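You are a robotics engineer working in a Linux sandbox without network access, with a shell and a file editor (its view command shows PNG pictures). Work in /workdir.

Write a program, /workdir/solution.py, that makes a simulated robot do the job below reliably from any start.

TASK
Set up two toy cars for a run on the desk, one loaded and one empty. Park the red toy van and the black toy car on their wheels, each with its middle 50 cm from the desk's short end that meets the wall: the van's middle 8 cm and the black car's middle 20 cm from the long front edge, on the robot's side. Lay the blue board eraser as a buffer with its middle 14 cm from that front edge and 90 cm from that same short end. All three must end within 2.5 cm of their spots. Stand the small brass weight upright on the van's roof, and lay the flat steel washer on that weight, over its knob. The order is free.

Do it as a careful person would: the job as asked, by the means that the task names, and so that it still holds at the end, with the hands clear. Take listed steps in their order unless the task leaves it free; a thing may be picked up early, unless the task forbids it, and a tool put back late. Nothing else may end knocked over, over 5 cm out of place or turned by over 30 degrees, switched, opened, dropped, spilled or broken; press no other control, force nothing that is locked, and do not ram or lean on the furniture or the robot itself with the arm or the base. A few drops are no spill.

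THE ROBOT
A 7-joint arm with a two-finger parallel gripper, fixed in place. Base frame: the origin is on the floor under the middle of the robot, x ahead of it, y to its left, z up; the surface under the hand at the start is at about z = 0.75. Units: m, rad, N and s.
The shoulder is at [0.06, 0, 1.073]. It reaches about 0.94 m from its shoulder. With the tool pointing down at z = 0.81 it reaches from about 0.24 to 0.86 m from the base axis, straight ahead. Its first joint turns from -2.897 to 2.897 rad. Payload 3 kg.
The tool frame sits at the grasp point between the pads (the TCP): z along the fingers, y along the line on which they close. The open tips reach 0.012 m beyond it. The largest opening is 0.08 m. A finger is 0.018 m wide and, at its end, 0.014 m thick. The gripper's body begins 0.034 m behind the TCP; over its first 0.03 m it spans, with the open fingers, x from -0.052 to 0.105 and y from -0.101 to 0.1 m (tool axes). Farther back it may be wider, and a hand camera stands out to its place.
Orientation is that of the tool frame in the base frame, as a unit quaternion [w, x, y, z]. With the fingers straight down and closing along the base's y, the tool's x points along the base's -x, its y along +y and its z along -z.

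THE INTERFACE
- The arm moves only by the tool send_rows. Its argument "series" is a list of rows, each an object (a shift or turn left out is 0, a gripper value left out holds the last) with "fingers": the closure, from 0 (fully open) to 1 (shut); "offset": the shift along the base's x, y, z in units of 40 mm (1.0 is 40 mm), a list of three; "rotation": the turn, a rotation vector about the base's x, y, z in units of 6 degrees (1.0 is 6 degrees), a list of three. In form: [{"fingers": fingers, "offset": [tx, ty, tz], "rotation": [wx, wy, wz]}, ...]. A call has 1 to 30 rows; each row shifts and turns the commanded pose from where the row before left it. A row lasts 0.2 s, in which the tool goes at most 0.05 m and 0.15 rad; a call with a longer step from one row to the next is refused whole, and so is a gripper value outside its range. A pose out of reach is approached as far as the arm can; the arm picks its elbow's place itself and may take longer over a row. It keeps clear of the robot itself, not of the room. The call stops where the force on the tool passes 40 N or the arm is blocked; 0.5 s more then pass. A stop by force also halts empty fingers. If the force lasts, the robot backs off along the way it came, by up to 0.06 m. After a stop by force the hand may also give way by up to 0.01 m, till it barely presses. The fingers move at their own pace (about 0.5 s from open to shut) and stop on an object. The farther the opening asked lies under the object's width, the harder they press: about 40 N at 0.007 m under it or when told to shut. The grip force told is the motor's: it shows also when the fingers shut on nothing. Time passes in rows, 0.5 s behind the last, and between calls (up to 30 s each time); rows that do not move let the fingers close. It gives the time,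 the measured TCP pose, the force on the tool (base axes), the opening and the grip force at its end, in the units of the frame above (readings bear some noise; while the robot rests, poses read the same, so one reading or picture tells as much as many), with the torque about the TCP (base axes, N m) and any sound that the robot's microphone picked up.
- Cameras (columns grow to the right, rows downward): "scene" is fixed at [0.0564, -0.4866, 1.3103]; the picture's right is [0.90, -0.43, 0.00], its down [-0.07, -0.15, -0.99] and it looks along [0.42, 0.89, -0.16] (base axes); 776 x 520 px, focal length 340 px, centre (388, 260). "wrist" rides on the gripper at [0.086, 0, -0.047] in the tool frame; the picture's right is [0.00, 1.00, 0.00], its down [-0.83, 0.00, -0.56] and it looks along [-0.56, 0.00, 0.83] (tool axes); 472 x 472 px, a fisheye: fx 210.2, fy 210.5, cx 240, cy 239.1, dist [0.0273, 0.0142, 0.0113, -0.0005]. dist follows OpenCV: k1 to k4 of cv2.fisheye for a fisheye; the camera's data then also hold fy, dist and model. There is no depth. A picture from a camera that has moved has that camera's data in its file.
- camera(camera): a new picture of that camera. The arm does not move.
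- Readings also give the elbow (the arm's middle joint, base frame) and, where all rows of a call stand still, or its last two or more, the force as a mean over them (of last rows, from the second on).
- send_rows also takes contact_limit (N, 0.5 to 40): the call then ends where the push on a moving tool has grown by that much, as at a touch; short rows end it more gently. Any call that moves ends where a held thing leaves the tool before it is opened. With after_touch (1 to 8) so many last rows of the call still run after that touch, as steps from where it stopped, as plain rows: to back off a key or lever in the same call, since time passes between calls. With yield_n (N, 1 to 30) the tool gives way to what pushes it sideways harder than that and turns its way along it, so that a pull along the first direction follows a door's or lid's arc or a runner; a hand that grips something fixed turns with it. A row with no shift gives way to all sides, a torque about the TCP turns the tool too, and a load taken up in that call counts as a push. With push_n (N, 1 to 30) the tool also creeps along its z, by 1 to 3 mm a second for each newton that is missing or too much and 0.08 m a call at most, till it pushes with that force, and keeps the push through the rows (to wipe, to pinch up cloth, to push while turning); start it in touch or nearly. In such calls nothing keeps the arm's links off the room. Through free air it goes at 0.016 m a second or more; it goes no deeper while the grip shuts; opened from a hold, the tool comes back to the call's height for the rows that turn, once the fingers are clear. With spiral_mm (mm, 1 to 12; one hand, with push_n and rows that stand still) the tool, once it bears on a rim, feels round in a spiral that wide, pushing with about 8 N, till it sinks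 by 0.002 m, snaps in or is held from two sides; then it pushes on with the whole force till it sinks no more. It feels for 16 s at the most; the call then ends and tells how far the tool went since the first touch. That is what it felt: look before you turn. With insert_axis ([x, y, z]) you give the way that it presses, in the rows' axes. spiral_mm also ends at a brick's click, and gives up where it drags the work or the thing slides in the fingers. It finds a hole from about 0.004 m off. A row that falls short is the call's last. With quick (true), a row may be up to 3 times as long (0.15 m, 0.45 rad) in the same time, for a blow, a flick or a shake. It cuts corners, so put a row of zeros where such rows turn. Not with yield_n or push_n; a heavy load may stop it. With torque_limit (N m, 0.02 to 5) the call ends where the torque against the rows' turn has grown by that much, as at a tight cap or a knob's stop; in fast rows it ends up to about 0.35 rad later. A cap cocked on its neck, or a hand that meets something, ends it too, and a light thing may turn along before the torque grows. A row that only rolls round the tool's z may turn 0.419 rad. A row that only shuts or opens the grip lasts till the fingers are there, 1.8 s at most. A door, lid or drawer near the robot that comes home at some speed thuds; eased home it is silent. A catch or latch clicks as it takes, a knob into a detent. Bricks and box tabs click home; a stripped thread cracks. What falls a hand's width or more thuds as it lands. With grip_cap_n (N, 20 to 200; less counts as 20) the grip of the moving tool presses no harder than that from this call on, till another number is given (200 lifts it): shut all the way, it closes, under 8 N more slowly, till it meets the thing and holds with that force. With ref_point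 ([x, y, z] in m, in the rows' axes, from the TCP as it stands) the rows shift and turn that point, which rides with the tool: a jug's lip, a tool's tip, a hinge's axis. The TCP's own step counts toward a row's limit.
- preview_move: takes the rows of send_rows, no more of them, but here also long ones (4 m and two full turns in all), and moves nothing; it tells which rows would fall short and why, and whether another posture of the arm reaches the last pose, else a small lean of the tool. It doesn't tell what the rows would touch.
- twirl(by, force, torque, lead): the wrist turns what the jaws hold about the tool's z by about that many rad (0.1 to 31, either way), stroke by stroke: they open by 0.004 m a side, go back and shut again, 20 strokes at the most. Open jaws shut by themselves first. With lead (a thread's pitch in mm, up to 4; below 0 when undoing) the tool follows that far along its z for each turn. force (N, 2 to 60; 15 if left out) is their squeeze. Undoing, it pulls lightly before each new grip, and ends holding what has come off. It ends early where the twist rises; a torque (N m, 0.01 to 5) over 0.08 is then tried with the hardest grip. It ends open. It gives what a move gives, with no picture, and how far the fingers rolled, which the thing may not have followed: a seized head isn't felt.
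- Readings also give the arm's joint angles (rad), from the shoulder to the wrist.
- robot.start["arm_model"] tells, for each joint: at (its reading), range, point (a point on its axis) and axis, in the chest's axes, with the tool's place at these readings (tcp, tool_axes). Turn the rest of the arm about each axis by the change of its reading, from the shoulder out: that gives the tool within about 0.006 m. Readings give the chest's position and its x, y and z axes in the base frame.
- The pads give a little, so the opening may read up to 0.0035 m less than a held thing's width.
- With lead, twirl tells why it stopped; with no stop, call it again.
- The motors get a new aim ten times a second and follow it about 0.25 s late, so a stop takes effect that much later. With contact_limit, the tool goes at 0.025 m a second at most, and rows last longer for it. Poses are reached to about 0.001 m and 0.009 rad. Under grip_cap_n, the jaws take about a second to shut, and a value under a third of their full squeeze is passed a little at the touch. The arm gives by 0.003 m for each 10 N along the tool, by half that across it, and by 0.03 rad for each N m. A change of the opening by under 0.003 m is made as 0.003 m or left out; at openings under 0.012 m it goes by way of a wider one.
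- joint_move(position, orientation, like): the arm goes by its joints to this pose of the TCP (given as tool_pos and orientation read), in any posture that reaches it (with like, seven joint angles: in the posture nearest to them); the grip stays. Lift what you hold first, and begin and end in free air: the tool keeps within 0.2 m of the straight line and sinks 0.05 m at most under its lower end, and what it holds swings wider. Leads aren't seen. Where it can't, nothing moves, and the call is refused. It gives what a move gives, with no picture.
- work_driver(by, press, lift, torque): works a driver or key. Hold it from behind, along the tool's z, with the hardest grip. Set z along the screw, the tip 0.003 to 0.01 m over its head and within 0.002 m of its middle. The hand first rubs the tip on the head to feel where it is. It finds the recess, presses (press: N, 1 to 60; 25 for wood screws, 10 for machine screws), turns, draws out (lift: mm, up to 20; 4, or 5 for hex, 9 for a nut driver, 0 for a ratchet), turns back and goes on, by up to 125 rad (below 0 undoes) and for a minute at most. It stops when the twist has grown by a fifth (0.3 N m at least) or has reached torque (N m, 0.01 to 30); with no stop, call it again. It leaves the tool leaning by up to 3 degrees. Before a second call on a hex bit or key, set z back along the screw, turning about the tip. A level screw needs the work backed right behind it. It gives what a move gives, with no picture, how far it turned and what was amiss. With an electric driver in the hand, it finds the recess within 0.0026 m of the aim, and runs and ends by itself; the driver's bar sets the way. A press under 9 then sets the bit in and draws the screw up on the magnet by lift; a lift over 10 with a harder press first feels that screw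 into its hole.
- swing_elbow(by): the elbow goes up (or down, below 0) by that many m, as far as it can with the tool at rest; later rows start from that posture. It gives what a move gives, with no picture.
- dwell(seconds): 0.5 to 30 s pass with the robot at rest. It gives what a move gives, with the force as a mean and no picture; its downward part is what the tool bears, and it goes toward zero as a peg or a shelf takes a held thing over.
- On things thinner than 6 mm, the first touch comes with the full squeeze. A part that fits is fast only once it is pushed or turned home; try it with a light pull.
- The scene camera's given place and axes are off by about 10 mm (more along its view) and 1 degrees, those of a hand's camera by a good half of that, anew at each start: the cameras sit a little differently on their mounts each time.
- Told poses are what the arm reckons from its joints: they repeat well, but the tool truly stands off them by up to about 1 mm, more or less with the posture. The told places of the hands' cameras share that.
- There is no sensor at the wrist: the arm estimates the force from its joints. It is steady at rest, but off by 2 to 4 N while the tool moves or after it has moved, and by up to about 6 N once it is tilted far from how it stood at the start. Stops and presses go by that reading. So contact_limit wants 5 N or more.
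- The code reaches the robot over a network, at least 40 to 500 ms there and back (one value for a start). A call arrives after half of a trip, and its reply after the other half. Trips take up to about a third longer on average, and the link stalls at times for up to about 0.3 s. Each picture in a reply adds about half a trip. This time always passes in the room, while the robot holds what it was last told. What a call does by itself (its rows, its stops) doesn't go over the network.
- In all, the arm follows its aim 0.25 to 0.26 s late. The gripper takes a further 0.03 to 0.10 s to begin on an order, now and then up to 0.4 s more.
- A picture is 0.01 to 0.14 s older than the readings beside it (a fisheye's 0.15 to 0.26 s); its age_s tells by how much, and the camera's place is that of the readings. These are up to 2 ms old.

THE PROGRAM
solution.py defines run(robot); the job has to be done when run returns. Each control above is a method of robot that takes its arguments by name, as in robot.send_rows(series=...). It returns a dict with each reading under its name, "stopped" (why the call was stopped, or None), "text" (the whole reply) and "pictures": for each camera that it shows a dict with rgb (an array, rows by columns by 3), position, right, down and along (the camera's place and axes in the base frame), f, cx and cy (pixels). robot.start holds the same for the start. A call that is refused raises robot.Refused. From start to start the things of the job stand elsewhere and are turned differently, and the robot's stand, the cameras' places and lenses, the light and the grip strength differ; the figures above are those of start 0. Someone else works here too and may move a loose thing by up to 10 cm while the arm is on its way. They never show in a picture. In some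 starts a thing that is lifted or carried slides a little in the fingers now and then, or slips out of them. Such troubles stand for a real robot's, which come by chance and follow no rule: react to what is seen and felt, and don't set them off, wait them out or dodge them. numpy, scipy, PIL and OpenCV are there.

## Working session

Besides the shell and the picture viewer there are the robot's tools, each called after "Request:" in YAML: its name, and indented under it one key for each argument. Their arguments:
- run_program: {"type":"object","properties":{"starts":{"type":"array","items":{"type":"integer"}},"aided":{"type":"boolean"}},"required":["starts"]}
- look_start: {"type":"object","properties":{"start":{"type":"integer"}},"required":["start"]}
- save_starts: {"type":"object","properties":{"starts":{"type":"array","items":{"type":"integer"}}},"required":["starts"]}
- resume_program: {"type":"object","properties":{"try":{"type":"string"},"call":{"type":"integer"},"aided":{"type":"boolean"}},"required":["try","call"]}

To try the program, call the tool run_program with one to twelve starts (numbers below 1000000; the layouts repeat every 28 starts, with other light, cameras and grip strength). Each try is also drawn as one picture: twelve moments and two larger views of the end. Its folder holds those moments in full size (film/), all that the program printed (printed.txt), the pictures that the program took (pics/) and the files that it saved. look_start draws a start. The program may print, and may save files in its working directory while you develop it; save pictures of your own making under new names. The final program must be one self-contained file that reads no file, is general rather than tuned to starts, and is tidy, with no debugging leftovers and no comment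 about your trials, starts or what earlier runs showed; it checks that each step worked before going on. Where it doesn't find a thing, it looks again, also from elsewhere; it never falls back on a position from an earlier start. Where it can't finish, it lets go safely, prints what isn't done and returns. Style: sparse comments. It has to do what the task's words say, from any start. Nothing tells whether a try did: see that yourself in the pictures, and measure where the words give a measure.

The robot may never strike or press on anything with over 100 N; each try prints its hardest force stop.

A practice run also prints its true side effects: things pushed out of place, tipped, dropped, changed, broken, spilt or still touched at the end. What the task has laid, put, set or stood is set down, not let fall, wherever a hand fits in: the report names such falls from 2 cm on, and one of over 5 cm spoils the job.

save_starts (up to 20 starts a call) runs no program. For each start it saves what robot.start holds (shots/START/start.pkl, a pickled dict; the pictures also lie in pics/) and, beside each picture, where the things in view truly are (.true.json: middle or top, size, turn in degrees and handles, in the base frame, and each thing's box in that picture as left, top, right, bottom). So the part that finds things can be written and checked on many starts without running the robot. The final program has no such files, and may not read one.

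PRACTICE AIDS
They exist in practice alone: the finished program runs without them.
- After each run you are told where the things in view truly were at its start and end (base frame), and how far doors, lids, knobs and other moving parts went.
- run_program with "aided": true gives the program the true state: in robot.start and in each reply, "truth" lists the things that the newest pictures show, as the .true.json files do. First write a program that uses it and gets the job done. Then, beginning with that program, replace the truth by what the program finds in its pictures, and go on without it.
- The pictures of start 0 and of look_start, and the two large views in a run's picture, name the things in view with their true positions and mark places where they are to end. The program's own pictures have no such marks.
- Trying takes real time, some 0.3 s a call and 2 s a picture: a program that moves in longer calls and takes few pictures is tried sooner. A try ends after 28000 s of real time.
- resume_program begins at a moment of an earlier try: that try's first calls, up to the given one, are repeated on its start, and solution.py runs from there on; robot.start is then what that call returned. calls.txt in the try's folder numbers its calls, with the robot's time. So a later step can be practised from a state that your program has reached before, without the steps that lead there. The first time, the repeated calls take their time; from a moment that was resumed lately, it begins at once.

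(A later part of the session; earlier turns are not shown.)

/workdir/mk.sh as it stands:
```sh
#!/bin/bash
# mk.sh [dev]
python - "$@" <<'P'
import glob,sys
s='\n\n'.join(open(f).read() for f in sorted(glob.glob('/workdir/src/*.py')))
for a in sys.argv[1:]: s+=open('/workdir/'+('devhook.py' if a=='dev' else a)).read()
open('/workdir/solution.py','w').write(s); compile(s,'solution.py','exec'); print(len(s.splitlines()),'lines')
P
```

```bash
cd /workdir && cat src/g_job.py
```

```text
GOAL = {VAN: (0.50, 0.08, 0), CAR: (0.50, 0.20, 0), ERASER: (0.90, 0.14, 90)}
ORDER = (VAN, CAR, WEIGHT, WASHER, ERASER)
SURE = {VAN: 0.22, CAR: 0.33, ERASER: 0.3, WEIGHT: 0.25, WASHER: 0.25}
TIP_HEIGHT = {VAN: 0.0035, CAR: 0.003, ERASER: 0.005, WEIGHT: 0.002, WASHER: 0.0}
ROOF = -0.011
CRUISE = 0.975
CARRY = 0.012
# Where the camera stands for the survey: u, v and yaw from the front edge's direction.
SURVEY = ((0.33, 0.20, 110), (0.47, 0.03, 90), (0.55, 0.30, 240), (0.70, 0.03, 90), (0.72, 0.20, 15), (0.92, 0.22, 90),
          (0.95, 0.03, 90), (1.12, 0.03, 70), (1.20, 0.15, 180), (1.00, 0.36, 225), (0.82, 0.38, 255))


def camera_over(xy, z, yaw, tilt=0.0):
    """The tool pose that puts the camera at this place."""
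    return np.r_[np.r_[xy, z] - attitude(yaw, tilt) @ LENS, yaw, tilt]


def tip_depth(tilt):
    return TIP * np.cos(np.radians(tilt)) + 0.009 * abs(np.sin(np.radians(tilt)))


def usable_yaw(yaw, xy):
    return wrap(yaw, bearing(xy) + 45)


class Job:
    def __init__(self, robot):
        self.arm = Arm(robot)
        self.things = {}
        self.done = set()
        self.false_leads = []
        self.desk = self.room = None

    def overlook(self, xy, yaw):
        """A picture from cruising height, as nearly over `xy` as the arm reaches."""
        pose = camera_over(xy, CRUISE - LENS[2], usable_yaw(yaw, xy))
        pose[3] = np.clip(pose[3], bearing(pose) - 112, bearing(pose) + 202)
        while strain(pose[:3], *pose[3:]) > 0:
            pose[:2] += 0.01 * heading(bearing(pose)) * np.sign(0.55 - np.linalg.norm(pose[:2]))
        self.arm.move(np.r_[self.arm.place[:2], max(CRUISE, self.arm.place[2]), self.arm.pose[3:]], step=0.025)
        self.arm.move(pose)
        self.arm.raise_elbow()
        return self.arm.look()

    def find_desk(self):
        views = [self.arm.look(self.arm.robot.start["pictures"]["wrist"])]
        for turn in (0, 60, -60, 120):
            if turn:
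                views.append(self.overlook(0.45 * heading(bearing(self.arm.place)), turn))
            yaw, distance, strength = find_front_edge(views)
            if strength > 0.4:
                break
        else:
            raise Mishap("the desk's front edge was not found")
        views = []
        for along in (-0.15, -0.32, -0.45, -0.56):
            views.append(self.overlook(along * heading(yaw) + (distance + 0.08) * heading(yaw + 90), yaw + 180))
            end, strength = find_end(views, yaw, distance)
            if strength > 0.45 and along - end < 0.36:
                self.desk = Desk(end * heading(yaw) + distance * heading(yaw + 90), yaw)
                return views
        raise Mishap("the desk's end at the wall was not found")

    def survey(self):
        return [self.overlook(self.desk.point(u, v), self.desk.yaw + yaw) for u, v, yaw in SURVEY]

    def learn_desk(self):
        views = self.find_desk() + self.survey()
        points = grid(self.desk.point(0.7, 0.2), 0.65, 0.22, 0.001, self.desk.yaw)
        calibrate(views, points, 0.001, self.desk.coords(points)[..., 1] > 0.045)
        for view in views:
            view.clear = view.find_clear()
        yaw, distance, _ = find_front_edge(views, (self.desk.yaw, self.desk.corner @ self.desk.axes[1]))
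        end = find_end(views, yaw, distance)[0]
        # The rounded edges turn dark a little inside the outline.
        self.desk = Desk((end - 0.009) * heading(yaw) + (distance - 0.0015) * heading(yaw + 90), yaw)
        self.room = Room(self.desk, views)
        for name in ORDER:
            if self.search(name, views):
                self.room.erase(self.things[name])

    def search(self, name, views, near=None):
        """Note where the pictures show the thing, if they do."""
        centre, size = (self.desk.point(0.75, 0.26), (0.75, 0.3)) if near is None else (near, (0.17, 0.17))
        points = grid(centre, *size, 0.002, self.desk.yaw)
        allowed = (self.desk.coords(points) > 0.005).all(-1)
        for kind, xy in self.false_leads:
            allowed &= (kind != name) | (np.linalg.norm(points - xy, axis=-1) > 0.03)
        leads = [Thing(name, [*xy, TOP + SIZE[name][2] / 2], yaw, score=score) for xy, yaw, score in spot(name, views, points, allowed)]
        van = self.things.get(VAN)
        if name in ROUND and van and VAN in self.done:
            roof = grid(van.xy, 0.06, 0.06, 0.001, self.desk.yaw)
            floor = TOP + SIZE[VAN][2] + 0.0105 * (name == WASHER)
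            leads += [Thing(name, [*xy, floor + SIZE[name][2] / 2], score=score)
                      for xy, _, score in spot(name, views, roof, True, floor) if on_van(van, xy)]
        leads = [lead for lead in leads if lead.score > SURE[name]]
        if name == WEIGHT:
            for lead in leads:
                nearest = sorted(views, key=lambda v: np.linalg.norm(v.pose()[0] - lead.place))[:3]
                lead.score += 2 * fit(lead, nearest, (0, 1)).score
        if leads:
            self.things[name] = max(leads, key=lambda t: t.score)
        return bool(leads)

    def find(self, name):
        """Look near the thing's last place from two sides, then all over the desk."""
        last = self.things.pop(name, None)
        if last:
            views = [self.overlook(last.xy, self.desk.yaw + turn) for turn in (200, 70)]
            if self.search(name, views, last.xy):
                return
        if not self.search(name, self.survey()):
            raise Mishap(f"the {name} was not found")

    def others(self, name=None):
        return [thing for key, thing in self.things.items() if key != name]

    def travel(self, pose):
        """Take the empty hand to a pose: up as far as needed, across and down."""
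        arm = self.arm
        way = np.linspace(arm.pose, pose, 25)
        way[:, 2] = z = max(arm.place[2], pose[2])
        points = np.array([p[:3] + hand_points(arm.opening) @ attitude(*p[3:]).T for p in way])
        z += max(0, self.room.lift(self.room.heights(self.others(), 0.012), points).max() + 0.01)
        far = np.linalg.norm(pose[:2] - arm.place[:2]) > 0.2
        z = CRUISE if far else min(z, CRUISE)
        if z > arm.place[2] + 0.002:
            arm.rise(z - arm.place[2], 0.02)
        arm.move(np.r_[pose[:2], z, pose[3:]], step=0.035 if far else 0.02)
        if z > 0.9:
            arm.raise_elbow()
        if z > pose[2] + 0.002:
            arm.move(pose, step=0.02)

    def is_free(self, pose, heights):
        points = pose[:3] + hand_points(0.08) @ attitude(*pose[3:]).T
        return strain(pose[:3], *pose[3:]) == 0 and self.room.lift(heights, points) < 0

    def look_down(self, thing, yaw, tilt=0.0, aside=0.0):
        """A close picture from over the thing, with the hand turned as nearly to `yaw` as there is room for."""
        heights = self.room.heights(self.others(), 0.012)
        z = thing.place[2] + (0.1 if thing.name in ROUND else 0.14)
        options = [(abs(turn) + abs(lean - tilt) + 2000 * up + 2000 * back, yaw + turn, lean, up, back)
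                   for turn in range(-180, 180, 15) for lean in {0.0, tilt, 30.0, 45.0}
                   for up in (0, 0.03, 0.06, 0.12) for back in (0, 0.03, 0.06)]
        for _, angle, lean, up, back in sorted(options):
            pose = camera_over(thing.xy - (back + aside) * heading(angle), z + up, usable_yaw(angle, thing.xy), lean)
            if self.is_free(pose, heights):
                self.travel(pose)
                return self.arm.look()
        raise Mishap(f"there is no way to look at the {thing.name}")

    def examine(self, name):
        """The thing's pose from a close look; it is searched for where it has gone."""
        for _ in range(5):
            if name not in self.things:
                self.find(name)
            guess = self.things[name]
            grasps = self.grasps(guess)
            yaw, tilt = grasps[0][0][3:] if grasps else (self.desk.yaw + 90, 0.0)
            views = [self.look_down(guess, yaw, tilt)]
            thing = self.sight(guess, views)
            if thing.score < 0.33 and self.search(name, views, guess.xy):
                thing = self.sight(self.things[name], views)
            if thing.score < 0.33:
                self.false_leads.append((name, guess.xy))
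                self.things[name] = guess
                self.find(name)
                self.false_leads = self.false_leads[-1:] if name in (WEIGHT, CAR) else []
                continue
            self.things[name] = thing
            if np.linalg.norm(thing.xy - guess.xy) < 0.015:
                return thing
        raise Mishap(f"the {name} could not be made out")

    def sight(self, guess, views):
        van = self.things.get(VAN)
        if guess.name == WASHER and on_van(van, guess.xy):
            views = views + [self.look_down(guess, van.yaw + turn, aside=0.07) for turn in (10, 180)]
        return measure(guess.name, guess.xy, guess.yaw, views, van)

    def grasps(self, thing):
        """Ways to take the thing, the best first, each as (pose, opening)."""
        name, square = thing.name, self.desk.yaw + 90
        foot = max(thing.points()[:, 2].min() if thing.place[2] > TOP + 0.02 else TOP, TOP)
        if name in ROUND:
            on_rim = self.desk.coords(thing.xy)[1] < RIM + 0.008
            options = [(abs(turn) / 90 + on_rim * 3 * abs(np.sin(np.radians(turn))), square + turn, 0.0, 0.0)
                       for turn in range(-180, 180, 15)]
        else:
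            slides = (0, -0.015, 0.015, -0.03, 0.03) if name == ERASER else (0, -0.008, 0.008)
            options = [(abs(wrap(thing.yaw + turn - square)) / 180 + tilt / 30 + 60 * abs(slide), thing.yaw + turn, tilt, slide)
                       for turn in (0, 180) for tilt in (0.0, 20.0, 30.0, 40.0, 50.0) for slide in slides]
        maps = [(price, self.room.heights(self.others(name), margin)) for price, margin in ((0, 0.012), (0.7, 0.008), (2, 0.004), (6, 0.0))]
        found = []
        for cost, yaw, tilt, slide in options:
            yaw = usable_yaw(yaw, thing.xy)
            place = np.r_[thing.xy + slide * heading(thing.yaw), foot + TIP_HEIGHT[name] + tip_depth(tilt)]
            cost += 500 * strain(place, yaw, tilt)
            for tight, gap in ((0, 0.008), (0.6, 0.004)):
                opening = SIZE[name][1] + 2 * gap
                points = place + hand_points(opening) @ attitude(yaw, tilt).T
                price = next((price for price, heights in maps if self.room.lift(heights, points) < 0), None)
                if price is not None and cost < 12:
                    found.append((cost + tight + price, np.r_[place, yaw, tilt], opening))
        return [option[1:] for option in sorted(found, key=lambda option: option[0])]

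    def pick(self, thing):
        """Close the fingers on the thing; gives its pose in tool axes as (middle, axes)."""
        arm, name = self.arm, thing.name
        grasps = self.grasps(thing)
        if not grasps:
            raise Mishap(f"there is no room to take the {name}")
        pose, opening = grasps[0]
        self.travel(pose + [0, 0, SIZE[name][2] + 0.012, 0, 0])
        if name != WASHER and not self.is_still(thing, arm.look()):
            raise Mishap(f"the {name} has moved")
        arm.grip(opening)
        arm.settle(pose + [0, 0, SIZE[name][2] + 0.004, 0, 0])
        if name == WASHER and thing.place[2] < TOP + 0.01:
            touched = arm.lower(pose - [0, 0, 0.004, 0, 0], 0.0005)
            if touched and arm.place[2] > pose[2] + 0.002:
                raise Mishap("the fingers landed on something")
            arm.rise(0.0004)
        elif arm.lower(pose, 0.004, 7) and arm.place[2] > pose[2] + 0.002:
            raise Mishap("the fingers landed on something")
        arm.grip(0)
        if not 0.65 * SIZE[name][1] < arm.opening < SIZE[name][1] + 0.003:
            raise Mishap(f"the fingers did not get the {name}")
        arm.load = arm.opening
        middle = (thing.place - arm.place) @ arm.axes * [1, 0, 1]
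        return middle, arm.axes.T @ thing.axes

    def is_still(self, thing, view):
        seen = fit(thing, [view], (0, 1))
        return seen.score > 0.15 and np.linalg.norm(seen.xy - thing.xy) < 0.007

    def carry(self, name, hold, xy, yaw):
        """Take what is held low over the desk till its middle is over `xy`; gives the pose for desk height there."""
        arm = self.arm
        start = arm.pose
        shape = np.vstack([points for _, points in SHAPE[name]])
        body = np.vstack([hand_points(arm.opening), hold[0] + shape @ hold[1].T])
        end = np.r_[xy - (attitude(yaw, start[4]) @ hold[0])[:2], start[2], yaw, start[4]]
        way = self.room.route(self.others(name), body, (start[:3], start[3]), (end[:3], yaw), start[4], CARRY, name in (VAN, CAR))
        poses = [np.r_[x, y, start[2] + lift, angle, start[4]] for x, y, lift, angle in way]
        try:
            arm.move(poses[0], step=0.006)
            arm.move(*poses[1:], step=0.012)
        finally:
            self.things[name] = standing(name, (arm.place + arm.axes @ hold[0])[:2], bearing((arm.axes @ hold[1])[:, 0]))
        return end

    def set_down(self, name, pose, press=0.0015):
        arm = self.arm
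        arm.settle(np.r_[pose[:2], arm.place[2], pose[3:]], 0.001)
        arm.lower(pose - [0, 0, press, 0, 0])
        self.release(name)

    def release(self, name):
        arm = self.arm
        arm.grip(arm.opening + 0.006)
        arm.grip(SIZE[name][1] + 0.012)
        arm.rise(SIZE[name][2] + 0.015, 0.008)
        arm.grip(0.08)

    def at_goal(self, name):
        u, v, yaw = GOAL[name]
        return standing(name, self.desk.point(u, v), self.desk.yaw + yaw)

    def is_placed(self, thing, within):
        van, weight = self.things.get(VAN), self.things.get(WEIGHT)
        if thing.name == WEIGHT:
            return van and thing.lean < 20 and all(np.abs((thing.xy - van.xy) @ van.axes[:2, :2] - [ROOF, 0]) < [0.008, 0.0035])
        if thing.name == WASHER:
            return weight and thing.lean < 14 and np.linalg.norm(thing.xy - weight.xy) < 0.0045 and \
                abs(thing.place[2] - weight.place[2] - 0.003) < 0.003
        return thing.lean < 20 and np.linalg.norm(thing.xy - self.at_goal(thing.name).xy) < within

    def put_aside(self, thing, hold=None):
        """Set a thing on the nearest bare place that is clear of the rim, the goals and everything else."""
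        room, name = self.room, thing.name
        taken = room.heights(self.others(name) + [self.at_goal(key) for key in GOAL], 0.0) > 0
        free = ndimage.distance_transform_edt(~taken) * CELL > SIZE[name][0] / 2 + 0.05
        free &= (room.v > SIZE[name][0] / 2 + 0.07) & (room.v < 0.2) & (room.u > 0.3) & (room.u < 1.15)
        if not free.any():
            raise Mishap(f"there is no free place for the {name}")
        places = room.points[free]
        xy = places[np.linalg.norm(places - thing.xy, axis=1).argmin()]
        hold = hold or self.pick(thing)
        pose = self.carry(name, hold, xy, usable_yaw(self.arm.yaw if name in GOAL else self.desk.yaw + 90, xy))
        pose[2] = TOP + SIZE[name][2] / 2 - (self.arm.axes @ hold[0])[2]
        self.set_down(name, pose)

    def park(self, thing):
        name, goal = thing.name, self.at_goal(thing.name)
        near = self.room.footprint(goal, 0.024)
        for other in self.others(name):
            if other.name not in self.done and (near & self.room.footprint(other)).any():
                return self.put_aside(self.examine(other.name))
        hold = self.pick(thing)
        turns = [wrap(goal.yaw - thing.yaw) + 180 * k for k in (-2, -1, 0, 1, 2)]

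        def cost(turn):
            backward = name == VAN and abs(wrap(thing.yaw + turn - goal.yaw)) > 90
            return abs(turn) + 100 * backward + 1e5 * strain(goal.place, self.arm.yaw + turn, self.arm.tilt)

        self.set_down(name, self.carry(name, hold, goal.xy, self.arm.yaw + min(turns, key=cost)))

    def load_van(self, weight):
        van = self.things[VAN]
        hold = self.pick(weight)
        xy = van.xy + ROOF * heading(van.yaw)
        pose = self.carry(WEIGHT, hold, xy, wrap(van.yaw + 90, self.desk.yaw + 90, 180))
        pose[2] = TOP + SIZE[VAN][2] + SIZE[WEIGHT][2] / 2 - (self.arm.axes @ hold[0])[2]
        self.set_down(WEIGHT, pose)

    def crown_weight(self, washer):
        arm, van, weight = self.arm, self.things[VAN], self.things[WEIGHT]
        if self.desk.coords(washer.xy)[1] < RIM + 0.006 or washer.place[2] > TOP + 0.01:
            return self.put_aside(washer)
        hold = self.pick(washer)
        # The roof falls toward the rear, and the knob leans with it.
        knob = weight.xy - 0.0004 * heading(van.yaw)
        pose = self.carry(WASHER, hold, knob, wrap(van.yaw + 90, self.desk.yaw + 90, 180))
        view = arm.look()
        pose[2] += SIZE[VAN][2] + SIZE[WEIGHT][2] + 0.003
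        arm.lower(pose, 0.002)
        arm.settle(pose, 0.0004)
        arm.lower(pose - [0, 0, 0.009, 0, 0], 0.0007)
        self.things[WASHER] = standing(WASHER, knob, 0, TOP + SIZE[VAN][2] + 0.0105)
        self.release(WASHER)

    def advance(self, name):
        """One try at bringing a thing to where it belongs."""
        thing = self.examine(name)
        if self.is_placed(thing, 0.012):
            self.done.add(name)
        elif name == WEIGHT:
            self.load_van(thing)
        elif name == WASHER:
            self.crown_weight(thing)
        else:
            self.park(thing)

    def let_go(self):
        """Set down whatever is held and take the hand up out of the way."""
        arm = self.arm
        if arm.load and abs(arm.opening - arm.load) < 0.0035:
            arm.load = None
            arm.lower(np.r_[arm.place[:2], TOP + tip_depth(arm.tilt), arm.pose[3:]], 0.002)
        arm.grip(max(arm.opening, arm.load or 0) + 0.012)
        arm.follow([np.r_[arm.place[:2], max(arm.place[2], TOP + 0.075), arm.pose[3:]]], 0.01)
        arm.grip(0.08)

    def work(self):
        tries = dict.fromkeys(ORDER, 0)
        needs = {WEIGHT: VAN, WASHER: WEIGHT}
        while True:
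            name = next((n for n in ORDER if n not in self.done and tries[n] < 12 and (n not in needs or needs[n] in self.done)), None)
            if name is None:
                return
            tries[name] += 1
            try:
                self.advance(name)
            except Mishap as trouble:
                print(f"{name}: {trouble}")
                self.let_go()


def run(robot):
    job = Job(robot)
    try:
        job.learn_desk()
        job.work()
    except (Mishap, robot.Refused) as trouble:
        print(trouble)
    job.let_go()
    job.arm.follow([np.r_[job.arm.place[:2], CRUISE, job.arm.pose[3:]]], 0.025)
    left = [name for name in ORDER if name not in job.done]
    print("Not done: " + ", ".join(left) if left else "Done.")
```

```bash
cd /workdir && cat devhook.py dev.py t_route.py
```

```text
import sys as _sys, pickle as _pickle, traceback as _tb, time as _time
_real_run = run
_NAMES = {'red van':'red toy van','black car':'black toy car','eraser':'board eraser','brass weight':'twenty gram weight','washer':'washer'}
class _Spy:
    def __init__(s, robot):
        s._r = robot; s.start = robot.start; s.Refused = robot.Refused; s.log = []; s.T = {}; s.last = robot.start; s.n = 0; s.job = None; s.maxf = 0
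        for t in robot.start.get('truth', []): s.T[t['name']] = t
    def __getattr__(s, k):
        f = getattr(s._r, k)
        def g(**kw):
            r = f(**kw); s.n += 1
            for t in r.get('truth', []): s.T[t['name']] = t
            if k == 'camera':
                st = [x.name for x in _tb.extract_stack() if x.name in _TR]
                a = s.job.arm
                s.log.append(dict(tag='/'.join(st[-3:]), pic=r['pictures']['wrist'], truth=r.get('truth', []), all=dict(s.T), pos=s.last['tool_pos'], quat=s.last['orientation'], w=s.last['gripper_width'], yaw=a.yaw, tilt=a.tilt, call=s.n, t=s.last['time_s']))
            elif 'tool_pos' in r:
                s.last = r
                if r['stopped']: print('      stop#%d' % s.n, r['stopped'][:90], r['tool_pos'], r['wrist_force'], r['gripper_width'])
                if 'out of reach' in r['text']: print('      REACH#%d' % s.n, r['tool_pos'], r['joint angles'])
                for key in r:
                    if 'sound' in key or 'hear' in key: print('      SOUND#%d' % s.n, r[key])
            return r
        return g
_TR = 'learn_desk survey find examine sight pick carry set_down release put_aside park load_van crown_weight let_go right recheck glance'.split()
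def _fmt(x):
    if isinstance(x, Thing):
        s = '%s(%.4f %.4f %.4f y%.0f l%.0f s%.2f)' % (x.name, *x.place, x.yaw, x.lean, x.score)
        T = _spy.T.get(_NAMES[x.name])
        if T: s += '[err %s y%.0f tl%d]' % (np.round((x.place - T['centre']) * 1000, 1), wrap(x.yaw - T['yaw']) * (x.name not in ROUND), T['tilt'])
        return s
    if isinstance(x, np.ndarray): return np.array2string(x, precision=4, suppress_small=True) if x.size < 7 else ''
    if isinstance(x, (list, tuple)): return '' if len(x) and isinstance(x[0], View) else '(' + ' '.join(map(_fmt, x[:3])) + ')'
    if isinstance(x, View): return ''
    return '%.4g' % x if isinstance(x, float) else str(x)
def _trace(k):
    f = getattr(Job, k)
    def g(self, *a, **kw):
        _spy.job = self; n = _spy.n
        try: r = f(self, *a, **kw)
        except Exception as e:
            print('  #%d-%d %s %s RAISED %r' % (n, _spy.n, k, _fmt(a[0]) if a else '', e)); raise
        if k == 'search': r2 = self.things.get(a[0]) if r else None
        else: r2 = r
        print('  #%d-%d t%.0f p%d %s %s -> %s | %s w%.4f' % (n, _spy.n, _spy.last['time_s'], len(_spy.log), k, (a[0].name if isinstance(a[0], Thing) else _fmt(a[0])) if a else '', _fmt(r2), _fmt(self.arm.pose) if k in ('pick', 'carry', 'release') else '', self.arm.opening))
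        return r
    setattr(Job, k, g)
for _k in 'learn_desk search find sight pick carry release put_aside let_go right recheck is_still in_place'.split():
    if hasattr(Job, _k): _trace(_k)
_route = Room.route
def _r2(self, *a):
    w = _route(self, *a); uv = self.desk.coords(w[:, :2])
    print('      route', ' '.join('(%.2f %.2f h%.0f y%.0f)' % (*uv[i], w[i, 2] * 1000, w[i, 3]) for i in np.linspace(0, len(w) - 1, 7).astype(int)), 'maxlift %.0f n%d' % (w[:, 2].max() * 1000, (w[:, 2] > CARRY + 0.004).sum())); return w
Room.route = _r2
def run(robot):
    global _spy
    _spy = _Spy(robot); o = _sys.stdout; _sys.stdout = open('out.txt', 'w'); t = _time.process_time()
    try: _real_run(_spy)
    except Exception: print(_tb.format_exc())
    finally:
        j = _spy.job
        _sys.stdout.close(); _sys.stdout = o
        if j is not None and j.desk is not None:
            _pickle.dump(dict(log=_spy.log, mount=j.arm.mount, shift=np.median(j.arm.shifts[:12], 0), desk=(j.desk.corner, j.desk.yaw), fixed=j.room and j.room.fixed), open('dev.pkl', 'wb'))
        L = open('out.txt').read().splitlines()
        print(' / '.join(l for l in L if not l.startswith(' '))[-500:], 't%.0f calls %d pics %d cpu %.0f' % (_spy.last['time_s'], _spy.n, len(_spy.log), _time.process_time() - t))
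import pickle,cv2,numpy as np,glob
def load(r): return pickle.load(open(glob.glob(f'runs/{r}*/log.pkl')[0],'rb'))
def proj(p,X):
    d=(np.asarray(X,float)-p['position'])@np.array([p['right'],p['down'],p['along']]).T
    r=np.hypot(d[...,0],d[...,1]);t=np.arctan2(r,d[...,2]);k=p['dist'];t2=t*t
    s=t*(1+t2*(k[0]+t2*(k[1]+t2*(k[2]+t2*k[3]))))/np.maximum(r,1e-9)
    return np.stack([p['cx']+p['f']*s*d[...,0],p['cy']+p['fy']*s*d[...,1]],-1)
def crop(im,c,h,n=300): return cv2.resize(cv2.getRectSubPix(np.ascontiguousarray(im[:,:,::-1]),(2*h,2*h),(float(c[0]),float(c[1]))),(n,n),interpolation=cv2.INTER_CUBIC)
def sheet(ims,k,f='tmp/w.png'):
    ims=list(ims)
    while len(ims)%k: ims.append(np.zeros_like(ims[0]))
    cv2.imwrite(f,np.vstack([np.hstack(ims[i:i+k]) for i in range(0,len(ims),k)]))
def deskframe(e):
    D=e['all']['oak desk']; a=np.radians(D['yaw']);v=np.array([np.cos(a),np.sin(a)]);u=np.array([np.sin(a),-np.cos(a)])
    return np.array(D['centre'][:2])-v*D['size'][0]/2-u*D['size'][1]/2,u,v
def src(*names):
    g={}
    exec(''.join(open(f).read()+'\n\n' for f in sorted(glob.glob('src/*.py'))),g); return g
def mkview(S,e,m): return S['View'](e['pic'],dict(tool_pos=e['pos'],orientation=e['quat'],gripper_width=e['w']),m,e.get('shift',np.zeros(3)))
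import os
def runs(pat='00[589]*'):
    for d in sorted(glob.glob('runs/'+pat)):
        r=os.path.basename(d); f=glob.glob(f'tmp/mount_{r}.pkl') or glob.glob(f'tmp/mount_{r[:3]}.pkl')
        if os.path.exists(d+'/log.pkl') and f:
            L=pickle.load(open(d+'/log.pkl','rb'))
            from scipy.spatial.transform import Rotation
            sh=np.median([e['pos']+Rotation.from_quat(np.roll(e['quat'],-1)).apply([0.0857,0,-0.0467])-e['pic']['position'] for e in L[:13]],0)
            for e in L: e['shift']=sh
            yield r,L,pickle.load(open(f[0],'rb'))
NAMES={'red van':'red toy van','black car':'black toy car','eraser':'board eraser','brass weight':'twenty gram weight','washer':'washer'}
np.set_printoptions(suppress=True,precision=2,linewidth=200)
def overlay(S,v,things,h=None,n=300,cue=None):
    c=v.project(things[0].place)
    if h is None: h=int(max(np.abs(v.project(p)-c).max() for _,p in things[0].parts())*1.35)+3
    src=v.rgb if cue is None else np.dstack([cue*255]*3)
    im=crop(np.clip(src,0,255).astype(np.uint8),c,h,n)
    for t,col in zip(things,((0,255,0),(255,0,255),(255,255,0))):
        for _,p in t.parts():
            q=cv2.convexHull(v.project(p))[:,0]; q=((q-c+h-0.5+0.5)*n/(2*h)-0.5)
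            for a,b in zip(q,np.roll(q,1,0)):
                for s in np.arange(0,1,8/max(8,np.linalg.norm(a-b))): cv2.circle(im,tuple(int(x) for x in a+(b-a)*s),1,col,-1)
    return im
def truthing(S,n,T): return S['standing'](n,T['centre'][:2],T['yaw'],T['foot_top_z'][0] if T['foot_top_z'][0]>0.76 else 0.75)
from dev import *
import time
S=src(); globals().update(S); ims=[]
class R0: start=pickle.load(open('shots/0/start.pkl','rb'))
for r,L,m in runs('009*'):
    c,u,v=deskframe(L[0]); E=[e for e in L if e['tag']=='survey']; V=[mkview(S,e,m) for e in E]
    J=Job(R0); J.desk=Desk(c,-45); J.room=Room(J.desk,V); t=time.time()
    for n in ORDER:
        assert J.search(n,V); J.room.erase(J.things[n]); err=np.linalg.norm(J.things[n].xy-E[-1]['all'][NAMES[n]]['centre'][:2])
        if err>0.008: print('BAD',r,n,err)
    H=J.room.heights(J.others(),0); im=cv2.applyColorMap(np.clip(H/0.2*255,0,255).astype(np.uint8),cv2.COLORMAP_JET); im[H<0]=255; K=4; im=cv2.resize(im,None,fx=K,fy=K,interpolation=cv2.INTER_NEAREST)
    out=r
    for n,col in zip(ORDER,((0,0,255),(0,0,0),(0,180,220),(120,120,120),(255,100,0))):
        th=J.things[n]; G=J.grasps(th)
        if not G: out+=' NOGRASP '+n; continue
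        pose,op=G[0]; ax=attitude(*pose[3:]); hold=((th.place-pose[:3])@ax,ax.T@th.axes)
        body=np.vstack([hand_points(SIZE[n][1]),hold[0]+np.vstack([p for _,p in SHAPE[n]])@hold[1].T])
        g=J.at_goal(n).xy if n in GOAL else J.desk.point(0.489,0.08); y={VAN:-45,CAR:135}.get(n,45)
        w=J.room.route(J.others(n),body,(pose[:3],pose[3]),(np.r_[g,pose[2]],y),pose[4],CARRY,n in(VAN,CAR))
        out+=' | y%.0f t%.0f o%.0f h%.0f n%d'%(pose[3],pose[4],op*1000,w[:,2].max()*1000,(w[:,2]>0.016).sum())
        for x in w[::2]:
            p=(J.desk.coords(x[:2])-J.room.origin)/CELL*K+K/2; d=heading(x[3]+45)*14
            cv2.circle(im,tuple(p.astype(int)),2 if x[2]<0.016 else 5,col,-1); cv2.line(im,tuple(p.astype(int)),tuple((p-d).astype(int)),col,1)
        J.things[n]=J.at_goal(n) if n in GOAL else standing(n,g,0,0.774)
    print(out,'%.0fs'%(time.time()-t)); ims.append(im[::-1][200:760,400:1330].copy())
sheet(ims,2)
```

```bash
cd /workdir && ./mk.sh dev
```

```text
1149 lines
```

Request:
run_program:
  starts: [0,1,2,3]
  aided: true

```text
start 0: the program ran to its end; ended at 1131 s after 1338 calls; force stops 0; side effects: none; picture: runs/010_start0/film.png
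truly, at the start (base frame, m): red toy van middle [0.663, 0.165, 0.764], turned 45.0 degrees; oak desk middle [0.787, 0.313, 0.375], turned 45.0 degrees; black toy car middle [0.833, 0.302, 0.762], turned -17.0 degrees; board eraser middle [0.54, 0.136, 0.764], turned 45.0 degrees; twenty gram weight middle [0.575, 0.04, 0.758], turned 24.0 degrees; washer middle [0.719, -0.035, 0.751], turned -76.0 degrees; microphone mute key middle [0.575, 0.44, 0.925], slid to -0.0 (shut 0.0, open 0.002); microphone head middle [0.575, 0.44, 0.87], turned to -0.0 degrees (shut 0.0, open 35.0); portable drive middle [0.742, 0.265, 0.761], turned 124.0 degrees; blue toy car middle [0.685, 0.349, 0.762], turned -56.0 degrees; desk microphone middle [0.575, 0.44, 0.8], turned 45.0 degrees
truly, at the end (base frame, m): red toy van middle [0.283, 0.397, 0.764], turned -45.0 degrees; oak desk middle [0.787, 0.313, 0.375], turned 45.0 degrees; black toy car middle [0.833, 0.302, 0.762], turned -17.0 degrees; board eraser middle [0.54, 0.136, 0.764], turned 45.0 degrees; twenty gram weight middle [0.575, 0.04, 0.758], turned 24.0 degrees; washer middle [0.719, -0.035, 0.751], turned -76.0 degrees; portable drive middle [0.742, 0.265, 0.761], turned 124.0 degrees; microphone mute key middle [0.575, 0.44, 0.925], slid to -0.0 (shut 0.0, open 0.002); blue toy car middle [0.685, 0.349, 0.762], turned -56.0 degrees; microphone head middle [0.575, 0.44, 0.87], turned to -0.0 degrees (shut 0.0, open 35.0); white bottle cap middle [0.69, 0.477, 0.76], turned 45.0 degrees; monitor power key middle [0.862, 0.537, 0.865], slid to -0.0 (shut 0.0, open 0.002); thread bobbin middle [0.835, 0.481, 0.759], turned 45.0 degrees; clear wrapper middle [0.943, 0.328, 0.75], its own corners [[0.965, 0.281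, 0.75], [0.995, 0.334, 0.75], [0.921, 0.375, 0.75], [0.891, 0.323, 0.75]], 100% lying open; desk microphone middle [0.575, 0.44, 0.8], turned 45.0 degrees; paper scrap middle [0.698, 0.556, 0.751], its own corners [[0.679, 0.526, 0.751], [0.734, 0.551, 0.751], [0.717, 0.587, 0.751], [0.662, 0.562, 0.75]], 100% lying open
truly, parts that move: microphone mute key slides from 0 (shut) to 2 (open) mm: -0 at the start, -0 to -0 on the way, -0 at the end; microphone head turns from 0 (shut) to 35 (open) degrees: -0 at the start, -0 to -0 on the way, -0 at the end; top left desk drawer slides from 0 (shut) to 400 (open) mm: 0 at the start, 0 to 0 on the way, 0 at the end; phone home key slides from 0 (shut) to 2 (open) mm: -0 at the start, -0 to -0 on the way, -0 at the end; monitor screen turns from 0 (shut) to 15 (open) degrees: -0 at the start, -0 to -0 on the way, -0 at the end; top right desk drawer slides from 0 (shut) to 400 (open) mm: 0 at the start, 0 to 0 on the way, 0 at the end; red van rear left wheel turns from 0 (shut) to 360 (open) degrees: 0 at the start, 0 to 0 on the way, 0 at the end; monitor power key slides from 0 (shut) to 2 (open) mm: -0 at the start, -0 to -0 on the way, -0 at the end
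: the arm does not get there / eraser: the eraser was not found / eraser: the eraser was not found / eraser: the eraser was not found / eraser: the eraser was not found / eraser: the eraser was not found / eraser: the eraser was not found / eraser: the eraser was not found / eraser: the eraser was not found / eraser: the eraser was not found / eraser: the eraser was not found / eraser: the eraser was not found / eraser: the eraser was not found / Not done: black car, brass weight, washer, eraser t1131 calls 1338 pics 199 cpu 63

start 1: the program ran to its end; ended at 919 s after 796 calls; force stops 0; side effects: none; picture: runs/010_start1/film.png
truly, at the start (base frame, m): red toy van middle [0.559, 0.163, 0.764], turned 45.0 degrees; oak desk middle [0.787, 0.384, 0.375], turned 45.0 degrees; black toy car middle [0.827, 0.353, 0.762], turned -17.0 degrees; board eraser middle [0.39, 0.348, 0.764], turned 45.0 degrees; twenty gram weight middle [0.585, 0.378, 0.758], turned -83.0 degrees; washer middle [0.58, 0.106, 0.751], turned -51.0 degrees; microphone mute key middle [0.575, 0.511, 0.925], slid to -0.0 (shut 0.0, open 0.002); kit leaflet middle [0.478, 0.633, 0.751], its own corners [[0.489, 0.543, 0.75], [0.567, 0.614, 0.751], [0.468, 0.724, 0.75], [0.39, 0.653, 0.75]], 100% lying open
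truly, at the end (base frame, m): red toy van middle [0.284, 0.467, 0.764], turned -45.0 degrees; oak desk middle [0.787, 0.384, 0.375], turned 45.0 degrees; black toy car middle [0.827, 0.353, 0.762], turned -17.0 degrees; board eraser middle [0.39, 0.348, 0.764], turned 45.0 degrees; twenty gram weight middle [0.585, 0.378, 0.758], turned -83.0 degrees; washer middle [0.58, 0.106, 0.751], turned -51.0 degrees; microphone mute key middle [0.575, 0.511, 0.925], slid to -0.0 (shut 0.0, open 0.002); microphone head middle [0.575, 0.511, 0.87], turned to -0.0 degrees (shut 0.0, open 35.0); desk microphone middle [0.575, 0.511, 0.8], turned 45.0 degrees; kit leaflet middle [0.478, 0.633, 0.751], its own corners [[0.489, 0.543, 0.75], [0.567, 0.614, 0.751], [0.468, 0.724, 0.75], [0.39, 0.653, 0.75]], 100% lying open; microphone cord middle [0.653, 0.645, 0.781]; white bottle cap middle [0.69, 0.548, 0.76], turned 45.0 degrees; red van front left wheel middle [0.308, 0.457, 0.756], turned to -0.5 degrees (shut 0.0, open 360.0); red van rear left wheel middle [0.276, 0.49, 0.756], turned to -0.5 degrees (shut 0.0, open 360.0); phone home key middle [0.468, 0.751, 0.761], slid to -0.0 (shut 0.0, open 0.002); paper scrap middle [0.698, 0.627, 0.751], its own corners [[0.679, 0.596, 0.751], [0.734, 0.622, 0.751], [0.717, 0.658, 0.751], [0.662, 0.632, 0.75]], 100% lying open
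truly, parts that move: microphone mute key slides from 0 (shut) to 2 (open) mm: -0 at the start, -0 to -0 on the way, -0 at the end; microphone head turns from 0 (shut) to 35 (open) degrees: -0 at the start, -0 to -0 on the way, -0 at the end; phone home key slides from 0 (shut) to 2 (open) mm: -0 at the start, -0 to -0 on the way, -0 at the end; top left desk drawer slides from 0 (shut) to 400 (open) mm: 0 at the start, 0 to 0 on the way, 0 at the end; monitor screen turns from 0 (shut) to 15 (open) degrees: -0 at the start, -0 to -0 on the way, -0 at the end; top right desk drawer slides from 0 (shut) to 400 (open) mm: 0 at the start, 0 to 0 on the way, 0 at the end; red van front left wheel turns from 0 (shut) to 360 (open) degrees: 0 at the start, -0.5 to 0 on the way, -0.5 at the end; red van rear left wheel turns from 0 (shut) to 360 (open) degrees: 0 at the start, -0.5 to 0 on the way, -0.5 at the end
here / eraser: the arm does not get there / eraser: the arm does not get there / eraser: the arm does not get there / eraser: the arm does not get there / eraser: the arm does not get there / eraser: the arm does not get there / eraser: the arm does not get there / eraser: the arm does not get there / eraser: the arm does not get there / eraser: the arm does not get there / eraser: the arm does not get there / eraser: the arm does not get there / Not done: black car, brass weight, washer, eraser t919 calls 796 pics 98 cpu 50

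start 2: the program ran to its end; ended at 1081 s after 1125 calls; force stops 0; side effects: none; picture: runs/010_start2/film.png
truly, at the start (base frame, m): red toy van middle [0.623, 0.189, 0.764], turned 45.0 degrees; oak desk middle [0.752, 0.349, 0.375], turned 45.0 degrees; black toy car middle [0.819, 0.318, 0.762], turned -17.0 degrees; board eraser middle [0.444, 0.28, 0.764], turned 45.0 degrees; twenty gram weight middle [0.663, 0.1, 0.758], turned -132.0 degrees; washer middle [0.518, 0.285, 0.751], turned 110.0 degrees; microphone mute key middle [0.54, 0.476, 0.925], slid to -0.0 (shut 0.0, open 0.002); microphone head middle [0.54, 0.476, 0.87], turned to -0.0 degrees (shut 0.0, open 35.0); desk microphone middle [0.54, 0.476, 0.8], turned 45.0 degrees; kit leaflet middle [0.443, 0.598, 0.751], its own corners [[0.453, 0.508, 0.75], [0.531, 0.578, 0.751], [0.432, 0.688, 0.75], [0.354, 0.618, 0.75]], 100% lying open; blue toy car middle [0.649, 0.384, 0.762], turned -56.0 degrees; white bottle cap middle [0.654, 0.513, 0.76], turned 45.0 degrees; microphone cord middle [0.617, 0.61, 0.781]; top right desk drawer middle [0.472, 0.408, 0.614], slid to 0.0 (shut 0.0, open 0.4); phone home key middle [0.433, 0.716, 0.761], slid to -0.0 (shut 0.0, open 0.002); portable drive middle [0.707, 0.3, 0.761], turned 124.0 degrees
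truly, at the end (base frame, m): red toy van middle [0.251, 0.432, 0.764], turned -45.0 degrees; oak desk middle [0.752, 0.349, 0.375], turned 45.0 degrees; black toy car middle [0.819, 0.318, 0.762], turned -17.0 degrees; board eraser middle [0.444, 0.28, 0.764], turned 45.0 degrees; twenty gram weight middle [0.663, 0.1, 0.758], turned -132.0 degrees; washer middle [0.518, 0.285, 0.751], turned 110.0 degrees; portable drive middle [0.707, 0.3, 0.761], turned 124.0 degrees; blue toy car middle [0.649, 0.384, 0.762], turned -56.0 degrees; microphone head middle [0.54, 0.476, 0.87], turned to -0.0 degrees (shut 0.0, open 35.0); clear wrapper middle [0.908, 0.364, 0.75], its own corners [[0.93, 0.317, 0.75], [0.959, 0.369, 0.75], [0.885, 0.411, 0.75], [0.856, 0.359, 0.75]], 100% lying open; white bottle cap middle [0.654, 0.513, 0.76], turned 45.0 degrees; thread bobbin middle [0.8, 0.517, 0.759], turned 45.0 degrees; desk microphone middle [0.54, 0.476, 0.8], turned 45.0 degrees; white string middle [1.002, 0.23, 0.751]; paper scrap middle [0.663, 0.592, 0.751], its own corners [[0.644, 0.561, 0.751], [0.698, 0.586, 0.751], [0.681, 0.622, 0.751], [0.627, 0.597, 0.75]], 100% lying open; clay tub lid middle [1.02, 0.101, 0.814], turned 45.0 degrees
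truly, parts that move: microphone mute key slides from 0 (shut) to 2 (open) mm: -0 at the start, -0 to -0 on the way, -0 at the end; microphone head turns from 0 (shut) to 35 (open) degrees: -0 at the start, -0 to -0 on the way, -0 at the end; top right desk drawer slides from 0 (shut) to 400 (open) mm: 0 at the start, 0 to 0 on the way, 0 at the end; phone home key slides from 0 (shut) to 2 (open) mm: -0 at the start, -0 to -0 on the way, -0 at the end; top left desk drawer slides from 0 (shut) to 400 (open) mm: 0 at the start, 0 to 0 on the way, 0 at the end; monitor screen turns from 0 (shut) to 15 (open) degrees: -0 at the start, -0 to -0 on the way, -0 at the end; red van rear left wheel turns from 0 (shut) to 360 (open) degrees: 0 at the start, 0 to 0 on the way, 0 at the end; monitor power key slides from 0 (shut) to 2 (open) mm: -0 at the start, -0 to -0 on the way, -0 at the end
here / eraser: the arm does not get there / eraser: the arm does not get there / eraser: the arm does not get there / eraser: the arm does not get there / eraser: the arm does not get there / eraser: the arm does not get there / eraser: the arm does not get there / eraser: the arm does not get there / eraser: the arm does not get there / eraser: the arm does not get there / eraser: the arm does not get there / eraser: the arm does not get there / Not done: black car, brass weight, washer, eraser t1081 calls 1125 pics 106 cpu 47

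start 3: the program ran to its end; ended at 1182 s after 1020 calls; force stops 0; side effects: none; picture: runs/010_start3/film.png
truly, at the start (base frame, m): red toy van middle [0.556, 0.085, 0.764], turned 45.0 degrees; oak desk middle [0.752, 0.278, 0.375], turned 45.0 degrees; black toy car middle [0.792, 0.247, 0.762], turned -17.0 degrees; board eraser middle [0.512, 0.163, 0.764], turned 45.0 degrees; twenty gram weight middle [0.481, 0.085, 0.758], turned -55.0 degrees; washer middle [0.663, -0.049, 0.751], turned 169.0 degrees; portable drive middle [0.706, 0.229, 0.761], turned 124.0 degrees; microphone mute key middle [0.54, 0.405, 0.925], slid to -0.0 (shut 0.0, open 0.002); microphone head middle [0.54, 0.405, 0.87], turned to -0.0 degrees (shut 0.0, open 35.0)
truly, at the end (base frame, m): red toy van middle [0.25, 0.359, 0.764], turned -45.0 degrees; oak desk middle [0.752, 0.278, 0.375], turned 45.0 degrees; black toy car middle [0.792, 0.247, 0.762], turned -17.0 degrees; board eraser middle [0.512, 0.163, 0.764], turned 45.0 degrees; twenty gram weight middle [0.481, 0.085, 0.758], turned -55.0 degrees; washer middle [0.663, -0.049, 0.751], turned 169.0 degrees; portable drive middle [0.706, 0.229, 0.761], turned 124.0 degrees; blue toy car middle [0.649, 0.314, 0.762], turned -56.0 degrees; microphone mute key middle [0.54, 0.405, 0.925], slid to -0.0 (shut 0.0, open 0.002); microphone head middle [0.54, 0.405, 0.87], turned to -0.0 degrees (shut 0.0, open 35.0); white bottle cap middle [0.654, 0.442, 0.76], turned 45.0 degrees; desk microphone middle [0.54, 0.405, 0.8], turned 45.0 degrees; clear wrapper middle [0.908, 0.293, 0.75], its own corners [[0.93, 0.246, 0.75], [0.959, 0.299, 0.75], [0.885, 0.34, 0.75], [0.856, 0.288, 0.75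]], 100% lying open; thread bobbin middle [0.8, 0.446, 0.759], turned 45.0 degrees; white string middle [1.002, 0.159, 0.751]; paper scrap middle [0.663, 0.521, 0.751], its own corners [[0.644, 0.49, 0.751], [0.698, 0.516, 0.751], [0.681, 0.552, 0.751], [0.627, 0.527, 0.75]], 100% lying open
truly, parts that move: microphone mute key slides from 0 (shut) to 2 (open) mm: -0 at the start, -0 to -0 on the way, -0 at the end; microphone head turns from 0 (shut) to 35 (open) degrees: -0 at the start, -0 to -0 on the way, -0 at the end; top left desk drawer slides from 0 (shut) to 400 (open) mm: 0 at the start, 0 to 0 on the way, 0 at the end; phone home key slides from 0 (shut) to 2 (open) mm: -0 at the start, -0 to -0 on the way, -0 at the end; monitor screen turns from 0 (shut) to 15 (open) degrees: -0 at the start, -0 to -0 on the way, -0 at the end; top right desk drawer slides from 0 (shut) to 400 (open) mm: 0 at the start, 0 to 0 on the way, 0 at the end; red van front left wheel turns from 0 (shut) to 360 (open) degrees: 0 at the start, 0 to 0 on the way, 0 at the end; red van rear left wheel turns from 0 (shut) to 360 (open) degrees: 0 at the start, 0 to 0 on the way, 0 at the end
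here / eraser: the arm does not get there / eraser: the arm does not get there / eraser: the arm does not get there / eraser: the arm does not get there / eraser: the arm does not get there / eraser: the arm does not get there / eraser: the arm does not get there / eraser: the arm does not get there / eraser: the arm does not get there / eraser: the arm does not get there / eraser: the arm does not get there / eraser: the arm does not get there / Not done: black car, brass weight, washer, eraser t1182 calls 1020 pics 106 cpu 49
```

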